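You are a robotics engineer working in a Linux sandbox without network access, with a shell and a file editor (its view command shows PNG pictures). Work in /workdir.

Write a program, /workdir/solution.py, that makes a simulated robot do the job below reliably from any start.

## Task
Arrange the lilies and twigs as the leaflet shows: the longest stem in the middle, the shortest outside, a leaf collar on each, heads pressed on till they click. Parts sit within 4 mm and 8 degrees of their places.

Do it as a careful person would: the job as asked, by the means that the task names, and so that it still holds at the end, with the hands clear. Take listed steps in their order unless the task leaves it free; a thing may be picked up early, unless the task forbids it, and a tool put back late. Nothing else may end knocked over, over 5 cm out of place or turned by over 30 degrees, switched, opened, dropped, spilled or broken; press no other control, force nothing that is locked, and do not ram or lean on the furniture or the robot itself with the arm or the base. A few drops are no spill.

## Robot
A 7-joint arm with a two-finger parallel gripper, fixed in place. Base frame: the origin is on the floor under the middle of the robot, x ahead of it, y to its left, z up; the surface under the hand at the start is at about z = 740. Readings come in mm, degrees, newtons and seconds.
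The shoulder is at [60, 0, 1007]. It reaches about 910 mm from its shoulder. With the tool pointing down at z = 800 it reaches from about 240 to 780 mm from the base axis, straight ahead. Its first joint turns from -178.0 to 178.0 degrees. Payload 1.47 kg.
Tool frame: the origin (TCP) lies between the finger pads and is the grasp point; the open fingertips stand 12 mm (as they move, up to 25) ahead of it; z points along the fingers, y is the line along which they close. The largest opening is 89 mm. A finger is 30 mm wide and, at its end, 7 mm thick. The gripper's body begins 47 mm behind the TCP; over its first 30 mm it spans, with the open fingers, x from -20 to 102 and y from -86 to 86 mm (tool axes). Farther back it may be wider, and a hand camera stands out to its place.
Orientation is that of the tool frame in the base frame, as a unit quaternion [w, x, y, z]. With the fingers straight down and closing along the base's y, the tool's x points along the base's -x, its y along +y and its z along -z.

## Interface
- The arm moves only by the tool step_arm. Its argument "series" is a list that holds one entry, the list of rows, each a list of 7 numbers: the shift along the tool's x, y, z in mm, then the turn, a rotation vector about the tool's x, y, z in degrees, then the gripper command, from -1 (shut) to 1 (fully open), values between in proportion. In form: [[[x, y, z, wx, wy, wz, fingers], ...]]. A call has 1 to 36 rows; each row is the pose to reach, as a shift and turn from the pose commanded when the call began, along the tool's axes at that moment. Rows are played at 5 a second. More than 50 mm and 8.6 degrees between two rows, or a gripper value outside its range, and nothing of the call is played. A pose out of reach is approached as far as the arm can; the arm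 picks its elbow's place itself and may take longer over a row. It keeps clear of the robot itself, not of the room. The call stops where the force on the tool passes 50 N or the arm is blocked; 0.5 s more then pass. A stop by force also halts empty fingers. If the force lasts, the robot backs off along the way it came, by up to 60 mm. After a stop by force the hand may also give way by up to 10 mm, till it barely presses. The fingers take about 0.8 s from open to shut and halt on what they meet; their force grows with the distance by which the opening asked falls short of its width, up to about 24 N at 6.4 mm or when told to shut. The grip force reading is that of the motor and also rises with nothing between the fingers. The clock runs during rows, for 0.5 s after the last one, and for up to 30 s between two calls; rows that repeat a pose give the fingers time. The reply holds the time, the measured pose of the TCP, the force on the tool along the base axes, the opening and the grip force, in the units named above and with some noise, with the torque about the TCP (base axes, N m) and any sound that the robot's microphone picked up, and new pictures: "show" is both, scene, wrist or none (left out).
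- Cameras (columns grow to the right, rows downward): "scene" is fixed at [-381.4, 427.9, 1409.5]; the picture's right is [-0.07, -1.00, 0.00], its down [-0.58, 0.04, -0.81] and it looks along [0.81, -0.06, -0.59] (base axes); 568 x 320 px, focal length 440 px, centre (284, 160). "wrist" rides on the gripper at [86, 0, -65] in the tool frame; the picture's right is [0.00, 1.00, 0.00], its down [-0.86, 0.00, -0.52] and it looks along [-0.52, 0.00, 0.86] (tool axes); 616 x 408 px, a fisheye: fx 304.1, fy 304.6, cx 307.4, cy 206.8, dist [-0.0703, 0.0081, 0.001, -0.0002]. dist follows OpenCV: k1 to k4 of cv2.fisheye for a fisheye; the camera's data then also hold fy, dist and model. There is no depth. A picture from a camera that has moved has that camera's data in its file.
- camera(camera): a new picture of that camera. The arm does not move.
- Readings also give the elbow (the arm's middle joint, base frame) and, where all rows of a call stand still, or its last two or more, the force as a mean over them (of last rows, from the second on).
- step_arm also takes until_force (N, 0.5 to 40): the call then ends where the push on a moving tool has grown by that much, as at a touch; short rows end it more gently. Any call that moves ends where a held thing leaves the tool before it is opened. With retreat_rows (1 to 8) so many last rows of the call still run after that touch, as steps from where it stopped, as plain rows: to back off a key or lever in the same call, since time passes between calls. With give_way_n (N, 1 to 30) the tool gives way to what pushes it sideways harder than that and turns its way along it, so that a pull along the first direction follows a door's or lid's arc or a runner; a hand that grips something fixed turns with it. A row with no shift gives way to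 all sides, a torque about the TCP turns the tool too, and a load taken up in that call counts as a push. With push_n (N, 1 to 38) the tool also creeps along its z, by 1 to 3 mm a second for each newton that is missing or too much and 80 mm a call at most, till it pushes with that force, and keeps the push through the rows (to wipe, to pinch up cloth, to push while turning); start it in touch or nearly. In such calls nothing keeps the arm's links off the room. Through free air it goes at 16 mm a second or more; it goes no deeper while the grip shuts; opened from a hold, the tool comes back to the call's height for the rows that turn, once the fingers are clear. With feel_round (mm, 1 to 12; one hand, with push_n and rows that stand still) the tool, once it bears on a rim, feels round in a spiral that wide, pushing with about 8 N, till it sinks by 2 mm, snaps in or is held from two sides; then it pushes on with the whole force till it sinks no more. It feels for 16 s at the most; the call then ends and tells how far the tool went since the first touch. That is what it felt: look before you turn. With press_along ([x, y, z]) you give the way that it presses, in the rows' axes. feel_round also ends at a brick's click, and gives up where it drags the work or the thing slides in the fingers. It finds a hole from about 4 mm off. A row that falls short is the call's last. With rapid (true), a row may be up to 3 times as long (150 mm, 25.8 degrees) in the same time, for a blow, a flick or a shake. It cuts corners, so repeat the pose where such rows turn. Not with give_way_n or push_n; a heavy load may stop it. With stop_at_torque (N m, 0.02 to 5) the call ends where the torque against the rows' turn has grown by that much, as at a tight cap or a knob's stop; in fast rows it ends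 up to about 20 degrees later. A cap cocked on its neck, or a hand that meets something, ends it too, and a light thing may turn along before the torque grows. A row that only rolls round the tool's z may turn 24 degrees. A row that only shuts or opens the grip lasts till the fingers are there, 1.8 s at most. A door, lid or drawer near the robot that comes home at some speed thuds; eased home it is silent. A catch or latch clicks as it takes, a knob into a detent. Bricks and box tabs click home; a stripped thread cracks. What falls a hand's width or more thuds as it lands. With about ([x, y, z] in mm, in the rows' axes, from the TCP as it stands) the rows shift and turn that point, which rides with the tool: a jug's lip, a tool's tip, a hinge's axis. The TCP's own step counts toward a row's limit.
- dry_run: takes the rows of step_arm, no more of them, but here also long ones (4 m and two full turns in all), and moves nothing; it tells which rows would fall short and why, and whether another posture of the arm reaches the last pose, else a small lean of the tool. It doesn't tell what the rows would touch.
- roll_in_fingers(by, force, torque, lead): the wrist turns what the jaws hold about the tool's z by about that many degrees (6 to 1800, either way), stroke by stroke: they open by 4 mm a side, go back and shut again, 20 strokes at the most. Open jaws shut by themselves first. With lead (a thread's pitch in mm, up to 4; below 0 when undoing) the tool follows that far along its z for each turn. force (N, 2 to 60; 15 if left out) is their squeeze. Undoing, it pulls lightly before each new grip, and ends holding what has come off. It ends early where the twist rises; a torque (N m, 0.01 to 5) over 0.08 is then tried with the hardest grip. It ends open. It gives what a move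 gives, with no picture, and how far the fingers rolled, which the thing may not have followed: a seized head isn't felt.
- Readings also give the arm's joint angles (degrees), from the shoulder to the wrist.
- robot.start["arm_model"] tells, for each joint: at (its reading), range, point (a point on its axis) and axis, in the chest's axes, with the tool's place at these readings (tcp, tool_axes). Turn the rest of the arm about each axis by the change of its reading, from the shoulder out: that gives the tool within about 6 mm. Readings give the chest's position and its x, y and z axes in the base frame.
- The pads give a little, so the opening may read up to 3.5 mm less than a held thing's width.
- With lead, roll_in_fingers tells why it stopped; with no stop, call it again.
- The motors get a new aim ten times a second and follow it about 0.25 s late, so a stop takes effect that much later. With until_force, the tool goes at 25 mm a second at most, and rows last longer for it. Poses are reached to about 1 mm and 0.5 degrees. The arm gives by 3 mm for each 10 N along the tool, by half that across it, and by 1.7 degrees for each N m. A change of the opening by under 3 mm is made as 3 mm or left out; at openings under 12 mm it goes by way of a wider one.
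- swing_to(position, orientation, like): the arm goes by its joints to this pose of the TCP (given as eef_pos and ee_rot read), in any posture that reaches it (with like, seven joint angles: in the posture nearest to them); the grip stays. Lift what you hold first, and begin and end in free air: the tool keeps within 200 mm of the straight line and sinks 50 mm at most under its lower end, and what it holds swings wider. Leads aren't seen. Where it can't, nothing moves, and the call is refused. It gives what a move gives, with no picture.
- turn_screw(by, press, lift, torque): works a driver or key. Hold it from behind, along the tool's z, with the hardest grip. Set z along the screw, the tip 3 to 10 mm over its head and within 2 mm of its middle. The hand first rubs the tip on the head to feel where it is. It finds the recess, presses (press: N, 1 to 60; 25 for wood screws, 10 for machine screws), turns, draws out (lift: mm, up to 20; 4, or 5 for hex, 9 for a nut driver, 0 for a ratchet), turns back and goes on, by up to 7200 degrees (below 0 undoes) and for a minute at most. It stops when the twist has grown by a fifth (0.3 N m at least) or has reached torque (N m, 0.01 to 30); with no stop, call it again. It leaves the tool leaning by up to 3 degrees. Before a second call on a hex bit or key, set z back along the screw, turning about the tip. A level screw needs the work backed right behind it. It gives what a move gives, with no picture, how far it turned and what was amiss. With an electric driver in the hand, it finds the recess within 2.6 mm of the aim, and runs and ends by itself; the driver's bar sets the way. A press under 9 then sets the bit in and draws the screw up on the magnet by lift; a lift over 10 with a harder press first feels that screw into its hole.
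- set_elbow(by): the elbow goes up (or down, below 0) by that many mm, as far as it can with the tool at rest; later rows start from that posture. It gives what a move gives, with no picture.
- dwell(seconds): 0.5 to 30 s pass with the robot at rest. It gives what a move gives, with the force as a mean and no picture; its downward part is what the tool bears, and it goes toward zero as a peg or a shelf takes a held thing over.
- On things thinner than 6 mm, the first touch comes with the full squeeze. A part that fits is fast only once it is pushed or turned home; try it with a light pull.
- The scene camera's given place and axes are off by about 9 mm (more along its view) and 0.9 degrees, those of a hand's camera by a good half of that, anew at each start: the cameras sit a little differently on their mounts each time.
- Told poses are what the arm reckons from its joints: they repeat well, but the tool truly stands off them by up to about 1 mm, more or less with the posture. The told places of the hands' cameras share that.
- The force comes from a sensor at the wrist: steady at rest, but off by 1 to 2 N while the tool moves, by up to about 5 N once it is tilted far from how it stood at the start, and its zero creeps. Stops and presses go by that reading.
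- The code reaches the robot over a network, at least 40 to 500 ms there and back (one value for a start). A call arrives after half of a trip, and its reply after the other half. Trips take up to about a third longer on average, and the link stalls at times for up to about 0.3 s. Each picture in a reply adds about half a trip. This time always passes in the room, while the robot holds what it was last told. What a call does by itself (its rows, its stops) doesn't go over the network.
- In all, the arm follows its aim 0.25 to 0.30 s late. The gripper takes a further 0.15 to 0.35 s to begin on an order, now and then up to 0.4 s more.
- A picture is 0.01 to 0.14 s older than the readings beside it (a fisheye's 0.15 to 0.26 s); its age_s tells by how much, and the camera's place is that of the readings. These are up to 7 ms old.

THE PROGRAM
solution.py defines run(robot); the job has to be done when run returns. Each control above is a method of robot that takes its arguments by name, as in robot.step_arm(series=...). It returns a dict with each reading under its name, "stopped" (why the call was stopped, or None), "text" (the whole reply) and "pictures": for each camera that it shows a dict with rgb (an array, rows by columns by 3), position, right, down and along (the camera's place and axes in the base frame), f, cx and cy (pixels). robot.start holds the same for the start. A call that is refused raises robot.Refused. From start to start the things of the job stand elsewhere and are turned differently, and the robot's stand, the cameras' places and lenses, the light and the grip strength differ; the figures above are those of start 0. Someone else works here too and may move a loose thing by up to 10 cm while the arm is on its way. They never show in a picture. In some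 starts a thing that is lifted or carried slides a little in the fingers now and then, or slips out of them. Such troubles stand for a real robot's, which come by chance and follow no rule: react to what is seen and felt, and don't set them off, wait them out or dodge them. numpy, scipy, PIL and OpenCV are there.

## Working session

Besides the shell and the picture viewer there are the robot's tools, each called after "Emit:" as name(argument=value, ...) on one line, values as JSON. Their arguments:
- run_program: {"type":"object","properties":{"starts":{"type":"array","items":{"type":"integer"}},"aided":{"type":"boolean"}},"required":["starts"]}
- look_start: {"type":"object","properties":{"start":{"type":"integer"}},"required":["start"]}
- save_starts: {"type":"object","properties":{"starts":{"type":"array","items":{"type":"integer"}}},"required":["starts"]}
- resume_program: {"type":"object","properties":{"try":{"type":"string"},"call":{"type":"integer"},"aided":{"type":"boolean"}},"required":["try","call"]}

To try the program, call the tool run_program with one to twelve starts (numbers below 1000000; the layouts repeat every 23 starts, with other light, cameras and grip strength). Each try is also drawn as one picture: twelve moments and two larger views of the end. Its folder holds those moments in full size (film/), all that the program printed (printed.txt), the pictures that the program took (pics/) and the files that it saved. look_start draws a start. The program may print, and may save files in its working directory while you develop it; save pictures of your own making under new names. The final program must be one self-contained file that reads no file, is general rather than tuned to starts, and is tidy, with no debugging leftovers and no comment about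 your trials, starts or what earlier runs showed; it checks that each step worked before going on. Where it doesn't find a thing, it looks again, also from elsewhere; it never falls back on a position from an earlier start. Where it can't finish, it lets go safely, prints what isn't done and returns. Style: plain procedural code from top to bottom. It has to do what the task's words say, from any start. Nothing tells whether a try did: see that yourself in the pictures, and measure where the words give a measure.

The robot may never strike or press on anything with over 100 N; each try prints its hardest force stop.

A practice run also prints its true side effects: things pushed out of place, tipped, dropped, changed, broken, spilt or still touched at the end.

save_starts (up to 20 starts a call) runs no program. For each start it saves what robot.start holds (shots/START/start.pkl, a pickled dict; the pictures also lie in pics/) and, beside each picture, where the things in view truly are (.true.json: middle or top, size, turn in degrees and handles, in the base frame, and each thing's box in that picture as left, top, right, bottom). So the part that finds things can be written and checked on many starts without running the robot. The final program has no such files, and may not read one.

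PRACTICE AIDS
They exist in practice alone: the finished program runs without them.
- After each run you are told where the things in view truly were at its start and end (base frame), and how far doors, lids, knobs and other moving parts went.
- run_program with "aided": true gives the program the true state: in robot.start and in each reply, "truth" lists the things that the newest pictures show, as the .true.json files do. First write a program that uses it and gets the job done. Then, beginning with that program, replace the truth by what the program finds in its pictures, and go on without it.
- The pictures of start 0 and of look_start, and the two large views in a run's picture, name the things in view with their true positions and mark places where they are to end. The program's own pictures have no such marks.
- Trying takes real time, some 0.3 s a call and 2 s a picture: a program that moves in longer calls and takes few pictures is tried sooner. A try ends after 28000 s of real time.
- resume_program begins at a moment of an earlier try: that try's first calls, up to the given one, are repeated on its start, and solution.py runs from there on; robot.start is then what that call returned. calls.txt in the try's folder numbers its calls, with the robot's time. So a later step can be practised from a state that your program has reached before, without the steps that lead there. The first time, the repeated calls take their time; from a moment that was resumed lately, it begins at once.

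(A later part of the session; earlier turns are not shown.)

```bash
cd /workdir && cat src/p1*.py src/p2*.py
```

```text
"""Arranges silk lilies and willow twigs in their stand, in the order of the leaflet.

Lengths are in mm and angles in degrees. A pose is a 4 x 4 matrix, in the base frame unless
said otherwise. A part's origin is the middle of its foot and its z runs along its axis.
"""
from contextlib import suppress
from functools import cache
from itertools import islice, product

import cv2
import numpy as np
from numpy.linalg import inv, norm
from scipy.optimize import least_squares
from scipy.spatial import cKDTree
from scipy.spatial.transform import Rotation


class Record:
    """A bundle of named values."""

    def __init__(self, **values):
        vars(self).update(values)


class Trouble(Exception):
    """A step did not work out and has to be begun again from a fresh look."""


S = Record()    # what is known of the robot and the table; filled in by run()


# ---------------------------------------------------------------- geometry

UP = np.array([0.0, 0.0, 1.0])


def unit(v):
    return v / (norm(v, axis=-1, keepdims=True) + 1e-9)


def vectors(x, y, z):
    return np.stack(np.broadcast_arrays(x, y, z), -1).astype(float)


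def pose_of(position, axes=np.eye(3)):
    position, axes = np.asarray(position, float), np.asarray(axes, float)
    pose = np.zeros(np.broadcast_shapes(position.shape[:-1], axes.shape[:-2]) + (4, 4))
    pose[..., :3, :3], pose[..., :3, 3], pose[..., 3, 3] = axes, position, 1
    return pose


def shift(x=0, y=0, z=0):
    return pose_of(vectors(x, y, z))


def turn(x=0, y=0, z=0):
    """The rotation by this rotation vector."""
    vector = vectors(x, y, z)
    axes = Rotation.from_rotvec(vector.reshape(-1, 3), degrees=True).as_matrix()
    return pose_of(np.zeros(3), axes.reshape(vector.shape[:-1] + (3, 3)))


def hand_axes(heading, tilt):
    """The tool pointing down, its camera toward the heading, its fingers leaning that way by tilt."""
    return turn(z=heading) @ turn(y=np.negative(tilt)) @ turn(x=180)


def rotation_vector(pose):
    return Rotation.from_matrix(pose[..., :3, :3]).as_rotvec(degrees=True)


def apply(pose, points):
    """Points (n, 3) carried by one pose or by a stack of poses."""
    return np.asarray(points) @ np.swapaxes(pose[..., :3, :3], -1, -2) + pose[..., None, :3, 3]


def point_of(pose, x=0, y=0, z=0):
    return pose[..., :3, :3] @ np.array([x, y, z], float) + pose[..., :3, 3]


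def between(a, b, shares):
    """Poses on the straight way from a to b."""
    way = inv(a) @ b
    shares = np.asarray(shares, float)[:, None]
    return a @ pose_of(shares * way[:3, 3]) @ turn(*(shares * rotation_vector(way)).T)


def apart(a, b):
    """The distance and the angle between two poses."""
    way = inv(a) @ b
    return norm(way[..., :3, 3], axis=-1), norm(rotation_vector(way), axis=-1)


def bearing(v):
    return np.degrees(np.arctan2(v[..., 1], v[..., 0]))


def cos(angle):
    return np.cos(np.radians(angle))


def sin(angle):
    return np.sin(np.radians(angle))


def combinations(*values):
    """Every combination of the values, as one flat array for each argument."""
    return [a.ravel() for a in np.meshgrid(*values, indexing="ij")]


def ramp(value, zero, one):
    return np.clip((value - zero) / (one - zero), 0, 1)


# ---------------------------------------------------------------- the parts and the fixtures

TABLE, GREEN, PLANT, WHITE, YELLOW, BRASS, WOOD, BARK, THING, LIGHT = range(10)    # colour classes

STEM_LENGTH = {"long": 150, "medium": 125, "short": 100}
TWIG_LENGTH = 209.5
BUD_HEIGHTS = np.array([71, 91, 107, 122, 140, 156, 172, 190, 206])
BUD_ANGLES = 137.5 * np.arange(9)
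SOCKET_DEPTH, RACK_DEPTH = 27.5, 30
COLLAR_DROP = 52      # a collar rests this far under the top of its stem
HEAD_DEPTH = 12.5     # a head has clicked when the stem is this deep in it

# The sockets in the stand's frame: x and y of the mouth, then the lean toward x and toward y.
SOCKET_TABLE = [(-132, -22.3, -10, 0), (-66, -22.3, -5, 0), (0, -22.3, 0, 0), (66, -22.3, 5, 0),
                (132, -22.3, 10, 0), (-103, 30.3, -7, 7), (-35, 30.3, -3, 7), (35, 30.3, 3, 7),
                (103, 30.3, 7, 7)]
SOCKETS = [shift(x, y, 65.5) @ turn(-back, side) @ shift(z=-SOCKET_DEPTH)
           for x, y, side, back in SOCKET_TABLE]

# The fixtures' footprints (x and y from, x and y to), their heights, and the pegs of the board.
FOOTPRINTS = {"board": (-120, -140, 120, 140), "rack": (-82, -132, 82, 132),
              "stand": (-165, -52, 165, 52), "leaflet": (-210, 0, 210, 195)}
HEIGHTS = {"board": 12, "rack": 36, "stand": 42, "leaflet": 265}
PEGS = np.array([(x, y, 18) for x, ys in ((70, (-115, -57.5, 0, 57.5, 115)), (-10, (-95, 0, 95)),
                                          (-95, (-47.5, 47.5))) for y in ys])

# The leaflet's steps: which part goes to which socket, and how it is turned there.
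STEPS = [("twig", 5, 0), ("twig", 6, 0), ("twig", 7, 0), ("twig", 8, 0),
         ("long", 2, 0), ("medium", 1, 0), ("medium", 3, 0), ("short", 0, 0), ("short", 4, 0),
         ("collar", 0, 55), ("collar", 4, 125), ("collar", 1, 115), ("collar", 3, 65),
         ("collar", 2, 80),
         ("white", 0, 0), ("white", 4, 0), ("yellow", 1, 0), ("yellow", 3, 0), ("white", 2, 0)]
RODS, HEADS = ("twig", *STEM_LENGTH), ("white", "yellow")
SORTS = {"twig": "twig", **dict.fromkeys(STEM_LENGTH, "stem"), "collar": "collar",
         **dict.fromkeys(HEADS, "head")}
NAMES = {"twig": "twig", **{kind: f"{kind} stem" for kind in STEM_LENGTH}, "collar": "leaf collar",
         **{kind: f"{kind} head" for kind in HEADS}}

# A shape is made of:
#   tubes: bodies of revolution (pose, h0, r0, h1, r1, colour, ends that show against others),
#   rims:  fixed edge points (points, outward directions, colour),
#   balls: spheres (x, y, z, radius) that fill it,
#   patches: convex pieces (corners, colour), for telling what hides what.


def balls_along(profile, pitch=5):
    heights, radii = np.transpose(profile)
    h = np.linspace(heights[0], heights[-1], int(np.ptp(heights) / pitch) + 2)
    return np.column_stack([0 * h, 0 * h, h, np.interp(h, heights, radii)])


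def blade(profile, angles):
    """The edges, their outward directions, the ribs and the strips of leaves round the axis.

    The profile lists radius, height and half width from the root to the tip."""
    r, h, w = np.transpose(profile)
    tip = unit(vectors(r[-1] - r[-2], 0, h[-1] - h[-2]))
    edge = np.vstack([vectors(r, w, h)[:-1], vectors(r, -w, h)[:-1], [[r[-1], 0, h[-1]]]])
    out = np.vstack([[[0, 1, 0]] * (len(r) - 1), [[0, -1, 0]] * (len(r) - 1), [tip]])
    spins = turn(z=angles)
    strips = np.stack([vectors(r, side * w, h)[k:len(r) - 1 + k] for k in (0, 1) for side in (1, -1)], 1)
    return *[apply(spins, p).reshape(-1, 3) for p in (edge, out, vectors(r, 0, h)[:-1])], [
        apply(spin, strip) for spin in spins for strip in strips]


def patches_of(tubes, strips, colour):
    angle = np.arange(0, 360, 30)
    ring = vectors(cos(angle), sin(angle), 0)
    return [(np.vstack([r0 * ring + h0 * UP, r1 * ring + h1 * UP]), shade)
            for _, h0, r0, h1, r1, shade, _ in tubes] + [(strip, colour) for strip in strips]


def stem_shape(length):
    bead = length - 53
    return Record(tubes=[(np.eye(4), 0, 3, length, 3, GREEN, (0, 1)),
                         (np.eye(4), bead - 2.8, 5.3, bead - 1.2, 5.3, GREEN, (0, 1))], rims=[],
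                  balls=np.vstack([balls_along([(3, 3), (length - 2, 3)]), [0, 0, bead - 2, 5.5]]),
                  middle=length / 2, band=2)


def twig_shape():
    buds = vectors(4.8 * cos(BUD_ANGLES), 4.8 * sin(BUD_ANGLES), BUD_HEIGHTS)
    return Record(tubes=[(np.eye(4), 0, 3, TWIG_LENGTH, 2.2, BARK, (0, 1))], rims=[], buds=buds,
                  balls=np.vstack([balls_along([(3, 3), (TWIG_LENGTH - 1, 2.3)]),
                                   np.column_stack([buds, np.full(9, 3.2)])]),
                  middle=TWIG_LENGTH / 2, band=2)


def collar_shape():
    leaf = [(12, 13.7, 5.2), (17, 20, 7.1), (22, 24, 7.3), (27, 27, 6.7), (32, 28.4, 5.3),
            (37, 28.8, 3.2), (41.4, 28.2, 0)]
    edge, out, rib, strips = blade(leaf, [0, 180])
    tubes, fill = [(np.eye(4), 0, 7, 15, 7, GREEN, (0, 1))], np.vstack([edge * [1, 0.7, 1], rib])
    return Record(tubes=tubes, rims=[(edge, out, GREEN)], patches=patches_of(tubes, strips, GREEN),
                  balls=np.vstack([balls_along([(6, 7), (9, 7)]),
                                   np.column_stack([fill, np.full(len(fill), 2)])]),
                  middle=12, band=2)


def head_shape(colour):
    petal = [(17, 51, 7.8), (19, 56, 8), (22.5, 60, 5.8), (27.4, 61.3, 0)]
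    edge, out, rib, strips = blade(petal, np.arange(0, 360, 60))
    tubes = [(np.eye(4), 0, 6.75, 18, 6.75, GREEN, (0,)), (np.eye(4), 18, 7.4, 30.6, 13.4, PLANT, ()),
             (np.eye(4), 30.6, 13.4, 50, 17.9, colour, ())]
    fill = np.vstack([edge, rib])
    return Record(tubes=tubes, rims=[(edge, out, colour)], patches=patches_of(tubes, strips, colour),
                  balls=np.vstack([balls_along([(5, 6.75), (17, 6.75), (31, 12.5), (46, 16.5)]),
                                   np.column_stack([fill, np.full(len(fill), 1.5)])]),
                  middle=30, band=2)


def block_shape(length, width, height, colour, corner=0):
    """A block on the table, known by its upright sides."""
    x, y = np.linspace(-1, 1, 14) * (length / 2 - corner - 4), np.linspace(-1, 1, 10) * (
        width / 2 - corner - 4)
    edge = np.vstack([vectors(x, width / 2, 0), vectors(x, -width / 2, 0),
                      vectors(length / 2, y, 0), vectors(-length / 2, y, 0)])
    out = np.repeat([[0, 1, 0], [0, -1, 0], [1, 0, 0], [-1, 0, 0]], [14, 14, 10, 10], axis=0)
    return Record(tubes=[], rims=[], sides=(edge, out, colour),
                  size=np.array([length, width, height]), middle=0, band=7)


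def sockets_shape():
    """Brass tubes, each with a bright lip round a dark hole."""
    angle = np.arange(0, 360, 30)
    ring = vectors(cos(angle), sin(angle), 0)
    lip, out = np.vstack([7 * ring, 4 * ring]) + SOCKET_DEPTH * UP, np.vstack([ring, -ring])
    return Record(tubes=[(socket, 8, 6.3, 23, 6.3, BRASS, ()) for socket in SOCKETS],
                  rims=[(apply(socket, lip), out, LIGHT) for socket in SOCKETS], middle=0, band=1.4)


def stand_shape():
    shape = block_shape(330, 105, 35, WOOD, corner=25)
    shape.tubes = [(socket, 8, 6.3, 25, 6.3, BRASS, ()) for socket in SOCKETS]
    return shape


def leaflet_shape():
    """The leaflet's origin is the middle of its front edge; its face leans back along y."""
    x, rise = np.linspace(-200, 200, 20), np.linspace(10, 250, 12)
    edge = np.vstack([vectors(x, 0, 1), vectors(210, 0.6 * rise, rise),
                      vectors(-210, 0.6 * rise, rise)])
    out = np.repeat([[0, -1, 0], [1, 0, 0], [-1, 0, 0]], [20, 12, 12], axis=0)
    return Record(tubes=[], rims=[(edge, out, THING)], middle=0, band=8)


SHAPES = {"twig": twig_shape(), "collar": collar_shape(), "white": head_shape(WHITE),
          "yellow": head_shape(YELLOW), "stand": stand_shape(), "leaflet": leaflet_shape(),
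          "sockets": sockets_shape(),
          "board": block_shape(240, 280, 12, WOOD), "rack": block_shape(165, 265, 36, WOOD),
          **{name: stem_shape(length) for name, length in STEM_LENGTH.items()}}


@cache
def sunk_shape(kind):
    """What shows of a rod whose foot is in the rack or in a socket."""
    shape, (frame, _, *rest, _) = SHAPES[kind], SHAPES[kind].tubes[0]
    return Record(**{**vars(shape), "tubes": [(frame, RACK_DEPTH + 3, *rest, (1,)), *shape.tubes[1:]]})


def shape_at(kind, pose):
    return sunk_shape(kind) if kind in RODS and pose[2, 2] > 0.9 else SHAPES[kind]


# ---------------------------------------------------------------- pictures

def chroma(rgb):
    """Log ratios of red and of blue to green, and the brightness."""
    light = cv2.GaussianBlur(rgb.astype(np.float32), (0, 0), 0.6) + 5
    red, green, blue = np.moveaxis(np.log(light), -1, 0)
    return red - green, blue - green, light.mean(-1)


def colour_cast(pictures):
    """How the camera tints white, judged by the blue table top, the bluest large thing in view."""
    u, v, light = np.hstack([np.array(chroma(picture["rgb"]))[:, :250:3, 60:-60:3].reshape(3, -1)
                             for picture in pictures])
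    u, v = u[light > 50], v[light > 50]
    top = v - u > np.percentile(v - u, 75)
    return np.median(u[top]) + 0.12, np.median(v[top]) - 0.13


def matte(rgb, core):
    """A map of pure pixels, widened by the share that the mixed pixels round them have of it."""
    weight = cv2.GaussianBlur(core ** 2, (0, 0), 1.3)[..., None] + 1e-4
    pure = cv2.GaussianBlur(rgb * core[..., None] ** 2, (0, 0), 1.3) / weight
    near = cv2.dilate(core, cv2.getStructuringElement(cv2.MORPH_ELLIPSE, (5, 5)))
    off = norm(rgb - pure, axis=-1) * (near > 0.05)
    return np.maximum(core, ramp(near, 0.2, 0.7) * ramp(off / (cv2.dilate(off, np.ones((5, 5))) + 1), 0.8, 0.1))


def colour_maps(rgb, cast):
    """For each colour class, how much each pixel belongs to it."""
    u, v, light = chroma(rgb)
    u, v, rgb = u - cast[0], v - cast[1], rgb.astype(np.float32)
    warm = u - v
    around = cv2.morphologyEx(light, cv2.MORPH_CLOSE, np.ones((27, 27)))
    maps = np.empty((10,) + u.shape, np.float32)
    maps[TABLE] = ramp(-warm, 0.05, 0.15) * ramp(u, -0.3, -0.23)
    maps[THING] = 1 - maps[TABLE]
    near_green = cv2.dilate(ramp(np.minimum(-u, -v), 0.03, 0.14), np.ones((5, 5)))
    maps[GREEN] = ramp(-1.5 * u - v, 0.12, 0.5) * near_green
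    maps[PLANT] = matte(rgb, ramp(np.minimum(0.07 - u, -0.16 - v), 0, 0.12))
    maps[WHITE] = (ramp(warm, -0.19, -0.08) * ramp(warm, 0.32, 0.17) * ramp(v, -0.3, -0.18)
                   * ramp(light / np.median(light), 0.35, 0.55))
    maps[YELLOW] = matte(rgb, ramp(-v, 0.45, 0.65) * ramp(u, -0.15, 0))
    maps[BRASS] = ramp(-v, 0.22, 0.45) * ramp(u, -0.08, 0.04)
    maps[WOOD] = ramp(warm, 0.04, 0.22) * ramp(v, -0.65, -0.5) * ramp(u, -0.05, 0.03)
    maps[BARK] = ramp(light / around, 0.85, 0.55) * ramp(u, -0.08, 0.04)
    maps[LIGHT] = ramp(light / np.median(light), 0.3, 1.6)
    return maps


def to_pixels(lens, points):
    """Pixel columns and rows of points given in the camera's frame."""
    x, y, z = np.moveaxis(np.asarray(points, np.float32), -1, 0)
    r = np.hypot(x, y) + 1e-6
    angle = np.minimum(np.arctan2(r, z), 1.5)
    k, a2 = [float(c) for c in lens["dist"]], angle * angle
    scale = angle * (1 + a2 * (k[0] + a2 * (k[1] + a2 * (k[2] + a2 * k[3])))) / r
    return (float(lens["f"]) * x * scale + float(lens["cx"]),
            float(lens["fy"]) * y * scale + float(lens["cy"]))


def to_rays(lens, pixels):
    """Directions of the fisheye's pixels in the camera's frame."""
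    flat = (pixels - [lens["cx"], lens["cy"]]) / [lens["f"], lens["fy"]]
    bent = angle = norm(flat, axis=1)
    for _ in range(10):
        angle = bent / np.polyval([*lens["dist"][::-1], 1], angle * angle)
    return np.column_stack([unit(flat) * np.sin(angle)[:, None], np.cos(angle)])


def told_eye(picture):
    axes = np.column_stack([picture["right"], picture["down"], picture["along"]])
    return pose_of(picture["position"], Rotation.from_matrix(axes).as_matrix())


def eye_of(view):
    return view.told @ S.mount


def blank_out(view, hulls):
    """The view with the convex hulls of these point sets (base frame) marked as unknown."""
    mask = np.zeros(view.maps.shape[1:], np.uint8)
    for points in hulls:
        pixels = np.stack(to_pixels(view.lens, apply(inv(eye_of(view)), points)), -1)
        cv2.fillConvexPoly(mask, cv2.convexHull(np.round(pixels).astype(np.int32)), 1)
    hidden = cv2.dilate(mask, np.ones((5, 5))) > 0
    return Record(**{**vars(view), "maps": np.where(hidden, np.float32(np.nan), view.maps)})


def hand_view(picture, gap):
    """A picture of the hand's camera, with its rim and the hand itself marked as unknown."""
    maps = colour_maps(picture["rgb"], S.cast)
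    row, column = np.indices(maps.shape[1:])
    rim = np.hypot(column - picture["cx"], row - picture["cy"]) > 0.48 * maps.shape[2]
    maps[:, rim] = maps[:, [0, -1]] = np.nan
    view = Record(lens=picture, told=told_eye(picture), maps=maps)
    view.tool = view.told @ inv(S.camera)
    low, high = hand_boxes(gap)
    return blank_out(view, [apply(view.tool, box_points(a, b))
                            for a, b in zip(low[:-CAMERA_BOXES], high[:-CAMERA_BOXES])])


def sample(view, points, colours):
    """How much the view shows these colours at points (m, n, 3) of the camera's frame."""
    count, height, width = view.maps.shape
    column, row = to_pixels(view.lens, points)
    row = np.clip(row, 0, height - 1) + np.float32(height) * np.asarray(colours, np.float32)
    stack = view.maps.reshape(count * height, width)
    return np.vstack([cv2.remap(stack, column[k:k + 30000], row[k:k + 30000], cv2.INTER_LINEAR,
                                borderValue=np.nan) for k in range(0, len(row), 30000)])


def seen_colour(views, points, colours, unseen=0.0):
    """The mean over the views, nearer ones counting more, at points (m, n, 3) of the base frame."""
    total = weight = 0
    for view in views:
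        local = apply(inv(eye_of(view)).astype(np.float32), points.astype(np.float32))
        value = sample(view, local, colours)
        near = np.where(np.isnan(value), 0, (400 / norm(local, axis=-1)) ** 3)
        total, weight = total + near * np.nan_to_num(value), weight + near
    return (total + 0.02 * unseen) / (weight + 0.02)


def calibrate(pictures):
    """How the hand's camera truly sits, from features that several of its pictures share."""
    sift, matcher = cv2.SIFT_create(contrastThreshold=0.02), cv2.BFMatcher()
    features = []
    for picture in pictures:
        keys, codes = sift.detectAndCompute(cv2.cvtColor(picture["rgb"], cv2.COLOR_RGB2GRAY), None)
        features.append((np.array([key.pt for key in keys]) - 0.25, codes))
    told, matches = np.array([told_eye(picture) for picture in pictures]), []
    for i, j in zip(*np.triu_indices(len(pictures), 1)):
        for best, second in matcher.knnMatch(features[i][1], features[j][1], k=2):
            a, b = features[i][0][best.queryIdx], features[j][0][best.trainIdx]
            if best.distance < 0.7 * second.distance and norm(a - b) > 5:
                matches.append((i, j, *a, *b))
    matches = np.array(matches)
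    first, second = matches[:, :2].astype(int).T
    rays = to_rays(pictures[0], matches[:, 2:4]), to_rays(pictures[0], matches[:, 4:])

    def misses(error):
        eyes = told @ shift(*error[:3]) @ turn(*error[3:])
        a, b = [np.einsum("nij,nj->ni", eyes[k, :3, :3], r) for k, r in zip((first, second), rays)]
        base = eyes[second, :3, 3] - eyes[first, :3, 3]
        na, nb = np.cross(base, a), np.cross(base, b)
        miss = pictures[0]["f"] * (na * b).sum(1) / np.sqrt((na ** 2 + nb ** 2).sum(1) + 1e-6)
        return np.r_[miss, error / [50, 50, 50, 5, 5, 5]]

    error = np.zeros(6)
    for scale in (3, 1, 0.3):
        error = least_squares(misses, error, loss="cauchy", f_scale=scale).x
    return shift(*error[:3]) @ turn(*error[3:])


# ---------------------------------------------------------------- fitting shapes to pictures

def tube_outline(tube, eye):
    """Points on the outline of a body of revolution seen from the eye, and their normals."""
    frame, h0, r0, h1, r1, colour, ends = tube
    x, y, z = apply(inv(frame), [eye])[0]
    reach, slope = np.hypot(x, y) + 1e-6, (r1 - r0) / (h1 - h0)
    share = np.linspace(0.06, 0.94, max(2, int(np.sqrt(h1 - h0) * 1.3)))
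    h, r = np.tile(h0 + share * (h1 - h0), 2), np.tile(r0 + share * (r1 - r0), 2)
    graze = np.degrees(np.arccos(np.clip((r + slope * (z - h)) / reach, -1, 1)))
    angle, lift = graze * np.repeat([1, -1], len(share)), np.full(len(h), -slope)
    for end in ends:
        he, re, sign = (h1, r1, 1) if end else (h0, r0, -1)
        half = np.linspace(-70, 70, 7) + (180 if (z - he) * sign > 0 else 0)
        h, r = np.r_[h, np.full(7, he)], np.r_[r, np.full(7, re)]
        angle, lift = np.r_[angle, half], np.r_[lift, sign * np.abs(cos(half))]
    angle = angle + np.degrees(np.arctan2(y, x))
    return (apply(frame, vectors(r * cos(angle), r * sin(angle), h)),
            vectors(cos(angle), sin(angle), lift) @ frame[:3, :3].T, colour)


def own_colours(shape, eye, points):
    """The colour that the shape itself shows at these points, seen from the eye; TABLE beside it."""
    sight = shape.middle * UP - eye
    across = np.linalg.svd(sight[None])[2][1:].T

    def pixels(p):
        flat = (p - eye) @ across * (sight @ sight / ((p - eye) @ sight))[:, None]
        return np.clip(np.round(3 * flat + 160), 0, 319).astype(np.int32)

    canvas = np.full((320, 320), TABLE, np.uint8)
    corners = np.split(pixels(np.vstack([patch for patch, _ in shape.patches])),
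                       np.cumsum([len(patch) for patch, _ in shape.patches]))
    for k in np.argsort(-norm([patch.mean(0) - eye for patch, _ in shape.patches], axis=1)):
        cv2.fillConvexPoly(canvas, cv2.convexHull(corners[k]), shape.patches[k][1])
    return canvas.T[tuple(pixels(points).T)]


def outline(shape, eye, band=None):
    """Pairs of points just inside and just outside the shape's outline, seen from the eye.

    Gives the inner and outer points, their colours, and which of them lie on the round body."""
    pieces = [tube_outline(tube, eye) for tube in shape.tubes]
    on_body = sum(len(piece[0]) for piece in pieces) if hasattr(shape, "balls") else 0
    pieces += shape.rims
    if hasattr(shape, "sides"):
        edge, out, colour = shape.sides
        far = ((eye - edge) * out).sum(1, keepdims=True) < 0
        pieces.append((edge + far * shape.size[2] * UP, out, colour))
    if hasattr(shape, "buds"):
        buds = shape.buds[(unit(eye - shape.buds) * unit(shape.buds * [1, 1, 0])).sum(1) > -0.1]
        for out in (UP, -UP, unit(np.cross(buds, UP)), unit(np.cross(UP, buds))):
            pieces.append((buds + out * [2.6, 2.6, 4.8], out + 0 * buds, WHITE))
    points, out = [np.vstack([piece[k] for piece in pieces]) for k in (0, 1)]
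    colours = np.concatenate([np.full(len(piece[0]), piece[2]) for piece in pieces])
    sight = unit(points - eye)
    out = unit(out - sight * (out * sight).sum(1, keepdims=True))
    fine = np.minimum(norm(points - eye, axis=1, keepdims=True) / 250, shape.band)
    bands = [band] if band else [fine, shape.band]
    offsets, points = np.vstack([out * b for b in bands]), np.vstack([points] * len(bands))
    pairs = (points - offsets, points + offsets, np.tile(colours, len(bands)),
             np.tile(np.arange(len(colours)) < on_body, len(bands)))
    if not hasattr(shape, "patches"):
        return pairs
    inside, outside = own_colours(shape, eye, np.vstack(pairs[:2])).reshape(2, -1)
    return [values[(inside == pairs[2]) & (outside == TABLE)] for values in pairs]


def contrast(shape, view, poses, unspun, about, band=None):
    """For each pose, how well the outline parts the colours, pair by pair; NaN where unseen."""
    to_eye = inv(eye_of(view))
    inner, outer, colours, on_body = outline(shape, inv(to_eye @ about)[:3, 3], band)
    result = np.empty((len(poses), len(colours)), np.float32)
    for chosen, frames in ((on_body, unspun), (~on_body, poses)):
        if chosen.any():
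            frames = (to_eye @ frames).astype(np.float32)
            a, b = [sample(view, apply(frames, p[chosen].astype(np.float32)), colours[chosen])
                    for p in (inner, outer)]
            result[:, chosen] = a - 0.85 * b
    return result


def match(shape, pose, views):
    """How well the shape shows at this pose, from 0 to 1, and the share of it that is in view."""
    values = np.concatenate([[np.nan]] + [contrast(shape, view, pose[None], pose[None], pose)[0]
                                          for view in views])
    seen = ~np.isnan(values)
    return values[seen].sum() / (seen.sum() + 1), seen.mean()


def fit(shape, pose, views, spread, rounds=16, band=None, pivot=None, trust=0.0005):
    """The pose nearby at which the shape fits the views best, by an evolving cloud of trials.

    spread gives the uncertainty along and about the pivot's x, y and z; zero holds that fixed."""
    if not views:
        return pose
    random, spread = np.random.default_rng(0), np.array(spread, float)
    pivot = shift(z=shape.middle) if pivot is None else pivot
    mean, cover = np.zeros(6), np.eye(6)
    rank = np.log(20.5) - np.log(np.arange(1, 21))
    rank /= rank.sum()

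    def poses_at(steps):
        x, y, z, a, b, c = (steps * spread).T
        unspun = pose @ pivot @ shift(x, y, z) @ turn(a, b) @ inv(pivot)
        return unspun @ turn(z=c), unspun

    for _ in range(rounds):
        steps = mean + random.standard_normal((120, 6)) @ np.linalg.cholesky(cover).T
        steps[0] = mean
        poses, unspun = poses_at(steps)
        unspun = unspun @ turn(z=mean[5] * spread[5])
        values = np.hstack([contrast(shape, view, poses, unspun, poses[0], band) for view in views])
        usual = np.nansum(values) / (np.isfinite(values).sum() + 1)
        score = np.nansum(values - usual, 1) / (np.isfinite(values[0]).sum() + 10)
        score -= trust * (steps ** 2).sum(1)
        best = steps[np.argsort(-score)[:20]] - mean
        cover = 0.3 * cover + 0.7 * (best.T * rank) @ best + 1e-6 * np.eye(6)
        mean = mean + rank @ best
    return poses_at(mean)[0]


def best_views(views, point, count):
    """The views that show the point, the nearest first."""
    shown = [(norm(eye_of(view)[:3, 3] - point), k) for k, view in enumerate(views)
             if not np.isnan(sample(view, apply(inv(eye_of(view)), [[point]]), [TABLE])[0, 0])]
    return [views[k] for _, k in sorted(shown)[:count]]
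```

```bash
cd /workdir && cat src/p3.py src/p4.py
```

```text
# ---------------------------------------------------------------- the hand and what is in its way

FULL_GAP = 88.8
CAMERA_BOXES = 3


def fingertip(gap):
    """How far the fingertips stand ahead of the TCP at this opening."""
    return np.interp(gap, [0, 20, 40, 56, 70, 80, 88.8], [24.4, 24.1, 22.5, 20.3, 17.3, 14.3, 11])


def hand_boxes(gap):
    """The low and high corners of boxes that fill the hand; the camera's boxes come last."""
    tip, side = fingertip(gap), gap / 2
    finger = [(-15, side, tip - 15, 15, side + 6.5, tip),
              (-15, side, tip - 37, 15, side + 11.5, tip - 15),
              (-15, side + 2, tip - 52, 15, side + 20, tip - 36),
              (-16, 8, -47, 16, min(side + 34, 70), tip - 48),
              (-16, 8, -80, 16, min(side + 48, 86), -40)]
    boxes = finger + [(x0, -y1, z0, x1, -y0, z1) for x0, y0, z0, x1, y1, z1 in finger]
    boxes += [(-20, -50, -85, 20, 50, -47), (-42, -50, -150, 38, 50, -85),
              (76, -13, -86, 103, 13, -58), (55, -10, -112, 92, 10, -80),
              (30, -10, -140, 68, 10, -100)]
    boxes = np.array(boxes, np.float32)
    return boxes[:, :3], boxes[:, 3:]


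def box_points(low, high):
    """The corners of a box and the middles of its edges and faces."""
    return vectors(*combinations(*np.linspace(low, high, 3).T))


def moved_balls(pose, balls, grow=0.0):
    return np.column_stack([apply(pose, balls[:, :3]), balls[:, 3] + grow])


@cache
def fixture_balls(name):
    """Spheres along a fixture's upper edges and in its pegs or sockets."""
    x0, y0, x1, y1 = FOOTPRINTS[name]
    top = HEIGHTS[name] - 2
    corners = vectors([x0, x1, x1, x0, x0], [y0, y0, y1, y1, y0], top)
    if name == "leaflet":
        corners = vectors([x0, x0, x1, x1], [0, 0.6 * top, 0.6 * top, 0], [0, top, top, 0])
    edges = np.vstack([np.linspace(a, b, int(norm(b - a) / 10))
                       for a, b in zip(corners, corners[1:])])
    balls = [np.column_stack([edges, np.full(len(edges), 2)])]
    if name == "board":
        balls.append(np.column_stack([PEGS, np.full(len(PEGS), 4.5)]))
    if name == "stand":
        balls += [moved_balls(socket, balls_along([(8, 8.5), (21, 8.5)])) for socket in SOCKETS]
    return np.vstack(balls)


def obstacles(target=None):
    """Spheres for all that stands on the table, with a margin round all but the target."""
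    balls = [moved_balls(pose, fixture_balls(name)) for name, pose in S.fixtures.items()]
    balls += [moved_balls(place_of(part), SHAPES[part.kind].balls, 1.5)
              for part in S.parts if part is not target]
    return np.vstack([np.zeros((0, 4))] + balls)


def solid_distance(points):
    """About how far the points are from the table, the fixtures' bodies and the walls."""
    distance = np.minimum(points[..., 2] - S.floor, depth_in(S.outline, points, walls_only=True))
    for name, pose in S.fixtures.items():
        x, y, z = np.moveaxis(apply(inv(pose).astype(points.dtype), points), -1, 0)
        x0, y0, x1, y1 = FOOTPRINTS[name]
        front = (0.6 * z - y) / 1.17 - 5 if name == "leaflet" else y0 - y
        beside = np.maximum(np.maximum(x0 - x, x - x1), np.maximum(front, y - y1)) - 1.5
        distance = np.minimum(distance, np.maximum(beside, z - HEIGHTS[name]))
    return distance


def ball_distance(poses, gap, balls):
    """For each pose of the tool, how far the hand is from the nearest of the spheres."""
    centres = apply(poses, [[30, 0, -62]])[:, 0]
    balls = balls[cKDTree(centres).query(balls[:, :3])[0] < 200]
    local = apply(inv(poses).astype(np.float32), balls[:, :3].astype(np.float32))
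    low, high = hand_boxes(gap)
    pose, ball = np.nonzero((np.abs(local - [30, 0, -62]) < [125, 135, 140]).all(-1))
    outside = np.abs(local[pose, ball][:, None] - (low + high) / 2) - (high - low) / 2
    distance = np.full(len(poses), 45.0)
    np.minimum.at(distance, pose, norm(np.maximum(outside, 0), axis=-1).min(1) - balls[ball, 3])
    return distance


def spheres_distance(centres, radii, balls):
    """For each set of spheres (m, n, 3), how far it is from the solids and from other spheres."""
    distance = solid_distance(centres) - radii
    if len(balls):
        reach, nearest = cKDTree(balls[:, :3]).query(centres)
        distance = np.minimum(distance, reach - balls[nearest, 3] - radii)
    return distance.min(-1)


def hand_distance(poses, gap):
    """For each pose of the tool, how far the hand is from the solids."""
    points = np.vstack([box_points(*box) for box in zip(*hand_boxes(gap))]).astype(np.float32)
    return solid_distance(apply(poses.astype(np.float32), points)).min(-1)


def load_distance(poses, load, balls):
    """For each pose of the tool, how far the part in it is from everything else."""
    held = moved_balls(load.in_hand, SHAPES[load.kind].balls)
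    return spheres_distance(apply(poses, held[:, :3]), held[:, 3], balls)


def clearance(poses, gap=None):
    """For each pose of the tool, how far the hand and what it holds are from everything else."""
    balls, gap = obstacles(), S.gap if gap is None else gap
    distance = np.minimum(ball_distance(poses, gap, balls), hand_distance(poses, gap))
    return np.minimum(distance, load_distance(poses, S.load, balls)) if S.load else distance


def line(a, b, pitch=8):
    """Poses close together on the straight way from a to b."""
    distance, angle = apart(a, b)
    return between(a, b, np.linspace(0, 1, int((distance + 3 * angle) / pitch) + 2))


# ---------------------------------------------------------------- the arm's postures

def arm_model(start):
    model = start["arm_model"]
    chest = pose_of(start["chest position"], np.transpose(start["chest axes"]))
    axes = unit(np.array(model["axis"]) @ chest[:3, :3].T)
    tool = chest @ pose_of(model["tcp"], np.transpose(model["tool_axes"]))
    tool[:3, :3] = Rotation.from_matrix(tool[:3, :3]).as_matrix()
    return Record(at=np.array(model["at"]), limits=np.transpose(model["range"]), axes=axes,
                  points=apply(chest, model["point"]), tool=tool,
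                  crosses=np.cross(np.eye(3), axes[:, None]))


def forward(joints):
    """For postures (n, 7): the tool's poses, and a point on each joint's axis and its direction."""
    angles = (joints - S.arm.at)[..., None, None]
    spins = np.eye(3) + sin(angles) * S.arm.crosses + (1 - cos(angles)) * (S.arm.crosses @ S.arm.crosses)
    spin, offset, points, axes = np.eye(3)[None], np.zeros((len(joints), 3)), [], []
    for k, point in enumerate(S.arm.points):
        points.append(spin @ point + offset)
        spin = spin @ spins[:, k]
        axes.append(spin @ S.arm.axes[k])
        offset = points[-1] - spin @ point
    return pose_of(offset, spin) @ S.arm.tool, np.stack(points, 1), np.stack(axes, 1)


def reach_left(poses):
    """How much farther from the shoulder the wrist could go, at these poses of the tool."""
    shoulder, elbow, wrist = S.arm.points[[1, 3, 5]]
    x, y, z = apply(inv(poses), [shoulder])[:, 0].T
    wx, wy, wz = apply(inv(S.arm.tool), [wrist])[0]
    span = norm(elbow - shoulder) + norm(wrist - elbow)
    return span - 3 - np.hypot(np.hypot(x, y) - np.hypot(wx, wy), z - wz)


def solve(poses, joints, rounds, margin=7):
    """The postures near the given ones that reach the poses, and whether each does."""
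    low, high = S.arm.limits + [[margin], [-margin]]
    joints = np.broadcast_to(joints, (len(poses), 7))
    for _ in range(rounds):
        tools, points, axes = forward(joints)
        error = np.hstack([poses[:, :3, 3] - tools[:, :3, 3], 200 * np.radians(
            rotation_vector(poses[:, :3, :3] @ tools[:, :3, :3].transpose(0, 2, 1)))])
        effect = np.concatenate([np.cross(axes, tools[:, None, :3, 3] - points), 200 * axes], 2)
        for _ in range(2):
            change = (effect @ np.linalg.solve(effect.transpose(0, 2, 1) @ effect + 100 * np.eye(6),
                                               error[..., None]))[..., 0]
            stuck = ((joints <= low) & (change < 0)) | ((joints >= high) & (change > 0))
            effect = effect * ~stuck[..., None]
        change = np.degrees(change)
        change *= np.minimum(1, 25 / (np.abs(change).max(1, keepdims=True) + 1e-9))
        joints = np.clip(joints + change, low, high)
    return joints, norm(error, axis=1) < 0.5


def arm_distance(joints):
    """For each posture, how far the arm's links are from everything on the table."""
    tools, points, _ = forward(joints)
    flange, back = points[:, 6], tools[:, :3, 2]
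    knots = np.stack([flange - 25 * back, flange - 97 * back, points[:, 5], points[:, 3]], 1)
    centres = np.concatenate([np.linspace(knots[:, k], knots[:, k + 1], count, axis=1)
                              for k, count in enumerate((3, 3, 9))], 1)
    return spheres_distance(centres, np.repeat([46, 52, 60], [3, 3, 9]), obstacles())


def strain(joints):
    """How awkward postures are: twisted, stretched, folded back or near a joint's limit."""
    margin = np.minimum(joints - S.arm.limits[0], S.arm.limits[1] - joints)
    easy = np.clip(joints, [-180, -38, -180, 50, -110, -15, -180], [180, 180, 180, 135, 110, 180, 180])
    return (np.abs(joints) @ [0, 0, 0.2, 0, 0.1, 0, 0.03] + 2.5 * np.maximum(0, 28 - margin).sum(1)
            + np.abs(joints - easy) @ [0, 2, 0, 1.5, 1, 1.5, 0])


def best_postures(stops):
    """For each series of poses (m, k, 4, 4): a posture at its first pose from which the others are
    reached in turn, and its cost; the cost is infinite where there is none."""
    twist, wrist = combinations([0, -45, 45], np.arange(4))
    seeds = np.zeros((len(stops), len(twist), 7)) + [0, 10, 0, 85, 0, 0, 0]
    seeds[..., 0] = bearing(stops[:, :1, :3, 3].reshape(-1, 1, 3) - S.arm.points[0]) - 0.5 * twist
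    seeds[..., 2], seeds[..., 4:6] = twist, np.array([(0, 75), (80, 70), (-80, 70), (0, -10)])[wrist]
    seeds, stops = seeds.reshape(-1, 7), np.repeat(stops, len(twist), 0)
    seeds[:, 6] = bearing((inv(forward(seeds)[0]) @ stops[:, 0])[:, :3, 0])
    first, reached = solve(stops[:, 0], seeds, 25)
    cost, joints = np.where(reached, 0.0, np.inf), first.copy()
    for k in range(stops.shape[1]):
        live = np.isfinite(cost)
        if live.any():
            after, reached = solve(stops[live, k], joints[live], 8)
            fine = reached & (np.abs(after - joints[live]).max(1) < 45) & (arm_distance(after) > 5)
            cost[live] = np.maximum(cost[live], np.where(fine, strain(after), np.inf))
            joints[live] = after
    best = cost.reshape(-1, len(twist)).argmin(1) + np.arange(0, len(cost), len(twist))
    return first[best], cost[best]


# ---------------------------------------------------------------- finding things

GOOD_MATCH = {"collar": 0.52, **dict.fromkeys(HEADS, 0.42), **dict.fromkeys(RODS, 0.38)}
FAIR_MATCH, POOR_MATCH = 0.32, 0.19


def level_grid(centre, radius, pitch, height):
    steps = np.arange(-radius, radius + 1, pitch)
    return vectors(centre[0] + steps[None], centre[1] + steps[:, None], height)


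def in_rectangle(points, rectangle, margin=0):
    x0, y0, x1, y1 = np.add(rectangle, [-margin, -margin, margin, margin])
    x, y = points[..., 0], points[..., 1]
    return (x > x0) & (x < x1) & (y > y0) & (y < y1)


def over_fixture(name, points, margin=0):
    return in_rectangle(apply(inv(S.fixtures[name]), points), FOOTPRINTS[name], margin)


def depth_in(polygon, points, walls_only=False):
    """How far inside a convex polygon the points lie, seen from above.

    Only edges that the robot stands well inside of can have a wall along them."""
    inward = unit((np.roll(polygon, -1, 0) - polygon)[:, ::-1] * [-1, 1])
    base = -(inward * polygon).sum(1)
    chosen = base > (300 if walls_only else -np.inf)
    return (points[..., :2] @ inward[chosen].T + base[chosen]).min(-1, initial=1000)


def hull_of(points):
    hull = cv2.convexHull(np.ascontiguousarray(points[:, :2], np.float32))
    return cv2.approxPolyDP(hull, 8, True)[:, 0].astype(float)


def find_table(views):
    """The outline of the table top."""
    grid = level_grid((400, 0), 1200, 10, S.table)
    top = (seen_colour(views, grid, TABLE) > 0.7) & (norm(grid[..., :2], axis=-1) > 170)
    top = cv2.morphologyEx(top.astype(np.uint8), cv2.MORPH_OPEN, np.ones((3, 3)))
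    count, labels = cv2.connectedComponents(cv2.dilate(top, np.ones((11, 11))))
    if count < 2:
        raise Trouble("the table was not seen")
    return hull_of(grid[(labels == np.bincount(labels[top > 0]).argmax()) & (top > 0)])


def support_height(points, margin=0):
    """The height of what lies under these points."""
    height = np.full(points.shape[:-1], float(S.table))
    for name in set(S.fixtures) - {"leaflet"}:
        height[over_fixture(name, points, margin)] = S.table + HEIGHTS[name]
    return height


def find_fixture(name, views, centre, radius):
    """The pose of the board, the rack, the stand or the leaflet, or None."""
    colour, rise, box = {"board": (WOOD, 12, FOOTPRINTS[name]), "rack": (WOOD, 30, FOOTPRINTS[name]),
                         "stand": (THING, 30, FOOTPRINTS[name]),
                         "leaflet": (THING, 0, (-210, 0, 210, 70))}[name]
    grid = level_grid(centre, radius + 240, 6, S.table + rise)
    shown = seen_colour(views, grid, colour, unseen=0.4) - 0.4
    shown[depth_in(S.outline, grid) < 10] = -0.2
    for other in set(S.fixtures) - {name}:
        shown[over_fixture(other, grid, 8)] = -0.2
    cells, best = level_grid((0, 0), 240, 6, 0), (-np.inf, None)
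    for yaw in range(0, 360 if name == "leaflet" else 180, 5):
        local = apply(turn(z=-yaw), cells)
        inside = in_rectangle(local, box)
        band = in_rectangle(local, box, 24) & ~inside
        if name == "leaflet":
            band &= local[..., 1] < box[3]
        score = cv2.filter2D(shown, -1, inside / inside.sum() - band / band.sum())[40:-40, 40:-40]
        if score.max() > best[0]:
            x, y, _ = grid[40:-40, 40:-40].reshape(-1, 3)[score.argmax()]
            best = score.max(), shift(x, y, S.table) @ turn(z=yaw)
    views = best_views(views, best[1][:3, 3], 6)
    if not views:
        return None
    poses = [fit(SHAPES[name], best[1] @ turn(z=flip), views, (5, 5, 0, 0, 0, 2))
             for flip in ((0, 180) if name in ("stand", "board") else (0,))]
    scores = np.array([match(SHAPES[name], pose, views)[0] for pose in poses])
    if scores.max() < 0.4:
        return None
    if name == "board":
        pegs = PEGS[:, None] + vectors(*combinations([-2, 0, 2], [-2, 0, 2], [-2]))
        scores = [np.median(seen_colour(views, apply(pose, pegs), BARK).max(1)) for pose in poses]
    return poses[np.argmax(scores)]


def place_of(part):
    """The pose of a part; one that is in place rides with the stand."""
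    return part.pose if part.step is None else S.fixtures["stand"] @ part.pose


def middle_of(part):
    return point_of(place_of(part), z=SHAPES[part.kind].middle)


def hull_points(kind, pose):
    balls = SHAPES[kind].balls
    return apply(pose, (balls[:, None, :3] + balls[:, None, 3:] * np.vstack(
        [np.eye(3), -np.eye(3)])).reshape(-1, 3))


def without(views, parts):
    """The views with these parts marked as unknown."""
    return [blank_out(view, [hull_points(part.kind, place_of(part)) for part in parts])
            for view in views]


def pieces_of(kind, pose):
    """Convex point sets that together cover a part closely, each with its colour."""
    if kind in RODS:
        return [(hull_points(kind, pose), BARK if kind == "twig" else GREEN)]
    return [(apply(pose, patch), GREEN if colour == PLANT else colour)
            for patch, colour in SHAPES[kind].patches]


def unconfused(views, part):
    """The views with what of other parts hides this one, or has its colour, marked as unknown."""
    colours, middle = {colour for _, colour in pieces_of(part.kind, np.eye(4))}, middle_of(part)
    pieces = [piece for other in all_but(part) for piece in pieces_of(other.kind, place_of(other))]

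    def confusing(eye):
        return [points for points, colour in pieces if apply(inv(eye), points)[:, 2].min() > 0 and (
            colour in colours or norm(points - eye[:3, 3], axis=1).min() < norm(middle - eye[:3, 3]))]

    return [blank_out(view, confusing(eye_of(view))) for view in views]


def all_but(part):
    return [other for other in S.parts if other is not part]


def can_rest(kind, pose):
    """Whether a part could lie like this: on something, and not sunk into it."""
    balls = moved_balls(pose, SHAPES[kind].balls)
    height = (balls[:, 2] - balls[:, 3] - support_height(balls[:, :3])).min()
    standing = shape_at(kind, pose) is not SHAPES[kind]
    return standing or -8 < height < (100 if over_fixture("stand", balls[:, :3], 30).any() else 20)


def settled(kind, pose):
    """A lying rod as it would rest on what is under it."""
    shape = SHAPES[kind]
    balls = moved_balls(pose, shape.balls)
    along = shape.balls[:, 2] - shape.middle
    axis = point_of(pose, z=shape.middle)[2] + along * pose[2, 2]
    needed = support_height(balls[:, :3]) + balls[:, 3] + axis - balls[:, 2]
    slopes = np.linspace(-0.4, 0.4, 161)
    heights = (needed - np.outer(slopes, along)).max(1)
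    x, y, _ = middle = point_of(pose, z=shape.middle)
    tip = np.degrees(np.arcsin(slopes[heights.argmin()]) - np.arcsin(pose[2, 2]))
    return (shift(x, y, heights.min()) @ turn(*(tip * unit(np.cross(pose[:3, 2], UP))))
            @ pose_of(-middle) @ pose)


def refit_lying(kind, pose, views):
    """Narrows down a lying rod's pose by letting it rest, if the views agree with that."""
    shape, rest = SHAPES[kind], settled(kind, pose)
    if apart(pose @ shift(z=shape.middle), rest @ shift(z=shape.middle))[0] > 4:
        return pose
    upward = bearing(rest[2, :3])
    rest = fit(shape, rest, views, (0, 1.5, 1.5, 1.5, 0, 0), 8,
               pivot=shift(z=shape.middle) @ turn(z=upward))
    return rest if match(shape, rest, views)[0] > match(shape, pose, views)[0] - 0.06 else pose


def refit(kind, pose, views, spread=3.0, lean=6.0):
    """The pose of a part that is roughly known, and how well it matches there."""
    shape, slide, trust = shape_at(kind, pose), 1, 0.0005
    if shape is not SHAPES[kind] and over_fixture("rack", pose[None, :3, 3])[0]:
        x, y, _ = point_of(pose, z=shape.middle + 15)
        pose = shift(x, y, S.table + HEIGHTS["rack"] - RACK_DEPTH) @ turn(z=bearing(pose[:3, 0]))
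        slide, lean = 0, 0.6
    elif kind in RODS:
        lean /= 3
    if spread > 1.5:
        spin = 0 if kind in RODS else 12
        pose = fit(shape, pose, views, (spread, spread, spread * slide, lean, lean, spin), 7, band=3)
        spread, lean = 1.5, lean / 2 if slide else lean
    if kind == "twig":
        pose = max(pose @ turn(z=np.arange(0, 360, 15)), key=lambda p: match(shape, p, views)[0])
    spin = 0 if kind in STEM_LENGTH else 8
    pose = fit(shape, pose, views, (spread, spread, spread * slide, lean, lean, spin), 12,
               trust=trust if slide else 0.003)
    if kind in RODS and abs(pose[2, 2]) < 0.4:
        pose = refit_lying(kind, pose, views)
    return pose, match(shape, pose, views)[0]


def resting_axes(kind, upright):
    """The ways in which a part may be turned where it rests."""
    if kind in RODS and upright:
        return np.eye(4)[None]
    if kind in RODS:
        yaw, tilt = combinations(np.arange(0, 360, 5), [78, 90, 102])
        return turn(z=yaw) @ turn(y=tilt)
    if kind == "collar" and upright:
        return turn(z=np.arange(0, 180, 15))
    if kind == "collar":
        yaw, roll, tilt = combinations(np.arange(0, 360, 20), [-18, 0, 18], [85, 160])
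        return turn(z=yaw) @ turn(y=roll) @ turn(x=tilt)
    yaw, tilt = combinations(np.arange(0, 360, 15), [60, 76])
    axes = np.vstack([turn(z=yaw) @ turn(y=tilt), turn(x=[0, 180])])
    return np.vstack([axes, axes @ turn(z=30)])


def identify(kind, upright, colour, spot, views):
    """The best pose for a part of this kind that shows this colour at this spot, and its match."""
    shape, steps = shape_at(kind, resting_axes(kind, upright)[0]), np.arange(-2, 3)
    if kind in RODS:
        along = [RACK_DEPTH + 35] if upright else np.arange(0, 2 * shape.middle, 5)
        offsets = shift(*combinations([-2, 0, 2], [-2, 0, 2], along))
    elif colour == GREEN:
        offsets = shift(*combinations(2.5 * steps, 2.5 * steps, 8 + 2.5 * steps))
    else:
        offsets = shift(*combinations(4 * steps, 4 * steps, 44 + 4 * steps))
    trials = []
    for rest in pose_of(spot) @ resting_axes(kind, upright):
        poses = rest @ inv(offsets)
        about = poses[len(poses) // 2]
        score = sum(np.nansum(contrast(shape, view, poses, poses, about, 2.5) - 0.25, 1)
                    for view in views[:4])
        trials.append((score.max(), poses[score.argmax()]))
    trials.sort(key=lambda trial: -trial[0])
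    return max((refit(kind, pose, views) for _, pose in trials[:2]), key=lambda result: result[1])


def stem_kind(spot, views):
    """Which of the stems stands at this spot over the rack, by the height at which green ends."""
    def step_at_top(kind):
        top = S.table + HEIGHTS["rack"] - RACK_DEPTH + STEM_LENGTH[kind]
        points = vectors(spot[0], spot[1], top + np.array([[-15, -10, -5, 7, 11, 15]]))
        return sum(np.nan_to_num(sample(view, apply(inv(eye_of(view)), points), [GREEN] * 6)
                                 @ [1, 1, 1, -1, -1, -1])[0] for view in views)
    return max(STEM_LENGTH, key=step_at_top)


def loose_parts(kind):
    return [part for part in S.parts if part.step is None and part.kind == kind]


def lose(part):
    S.parts.remove(part)
    S.last_seen.append((part.kind, middle_of(part)))


def missing(kind):
    known = S.parts + [S.load] * bool(S.load)
    return sum(step[0] == kind for step in STEPS) - sum(part.kind == kind for part in known)


# What is searched for, the plainest first: kinds, upright, colour, heights, and the blob's size.
SEARCHES = [(("twig",), True, BARK, (12, 25, 35, 52, 68), 1.5),
            (tuple(STEM_LENGTH), True, GREEN, (12, 25, 35, 45, 58), 1.5),
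            (("yellow",), False, YELLOW, (18, 30, 46), 10), (("white",), False, WHITE, (18, 30, 46), 10),
            (("collar",), True, GREEN, (8,), 3), (("white",), False, GREEN, (8,), 3),
            (("collar",), False, GREEN, (8,), 3),
            (("twig",), False, BARK, (5,), 1.5),
            *[((kind,), False, GREEN, (4,), 1.5) for kind in STEM_LENGTH]]


def blobs(views, grid, wanted, colour, rises, size):
    """How much a blob of this colour and size stands out over each cell, and at what height."""
    shown = np.zeros(grid.shape[:2] + (len(rises),), np.float32)
    cells = cv2.dilate(wanted.astype(np.uint8), np.ones((25, 25))) > 0
    shown[cells] = seen_colour(views, grid[cells][:, None] + np.outer(rises, UP), colour)
    if colour in (WHITE, YELLOW):
        shown = cv2.morphologyEx(shown, cv2.MORPH_CLOSE, np.ones((7, 7)))
    shown = cv2.GaussianBlur(shown, (0, 0), size / 3) - cv2.GaussianBlur(shown, (0, 0), 8 + size / 3)
    shown = shown.reshape(grid.shape[:2] + (-1,)) * wanted[..., None]
    if colour in (WHITE, YELLOW):
        return shown.max(-1), np.array(rises)[shown.argmax(-1)]
    return shown.mean(-1), np.full(wanted.shape, rises[len(rises) // 2])


def find_parts(views, centre, radius):
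    """Searches the views round this place for all parts whose whereabouts are not known."""
    grid = level_grid(centre, radius + 40, 3, 0)
    grid[..., 2] = support_height(grid)
    wanted = (depth_in(S.outline, grid) > -10) & (norm((grid - centre)[..., :2], axis=-1) < radius)
    wanted &= ~over_fixture("leaflet", grid) & (norm(grid[..., :2], axis=-1) < 980)
    views, doubtful = without(views, S.parts), []
    for kinds, upright, colour, rises, size in SEARCHES:
        cells = wanted & over_fixture("rack", grid) if upright and kinds[0] in RODS else wanted
        if not any(map(missing, kinds)) or not cells.any():
            continue
        shown, height = blobs(views, grid, cells, colour, rises, size)
        failures = 0
        while any(map(missing, kinds)) and shown.max() > 0.25 and failures < 6:
            cell = np.unravel_index(shown.argmax(), shown.shape)
            spot = grid[cell] + height[cell] * UP
            shown[norm(grid - grid[cell], axis=-1) < 10 + 2 * size] = 0
            near = best_views(views, spot, 5)
            if not near or seen_colour(views, spot + size * np.eye(3)[None], colour).max() < 0.3:
                continue
            kind = stem_kind(spot, best_views(views, spot, 8)) if len(kinds) > 1 else kinds[0]
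            pose, score = identify(kind, upright, colour, spot, near)
            log('  found', kind, upright, spot, '%.2f' % score, pose[:3, 2])  #D
            score *= can_rest(kind, pose) and match(shape_at(kind, pose), pose, near)[1] > 0.25
            part = Record(kind=kind, pose=pose, step=None, failures=0, tried=[], score=score)
            if score > GOOD_MATCH[kind] and missing(kind):
                S.parts.append(part)
                views = without(views, [part])
            else:
                doubtful.append(part)
                failures += 1
    for part in sorted(doubtful, key=lambda part: -part.score):
        score, seen = match(shape_at(part.kind, part.pose), part.pose, best_views(views, middle_of(part), 5))
        if missing(part.kind) and min(score, part.score) > FAIR_MATCH and seen > 0.3:
            S.parts.append(part)
            views = without(views, [part])
```

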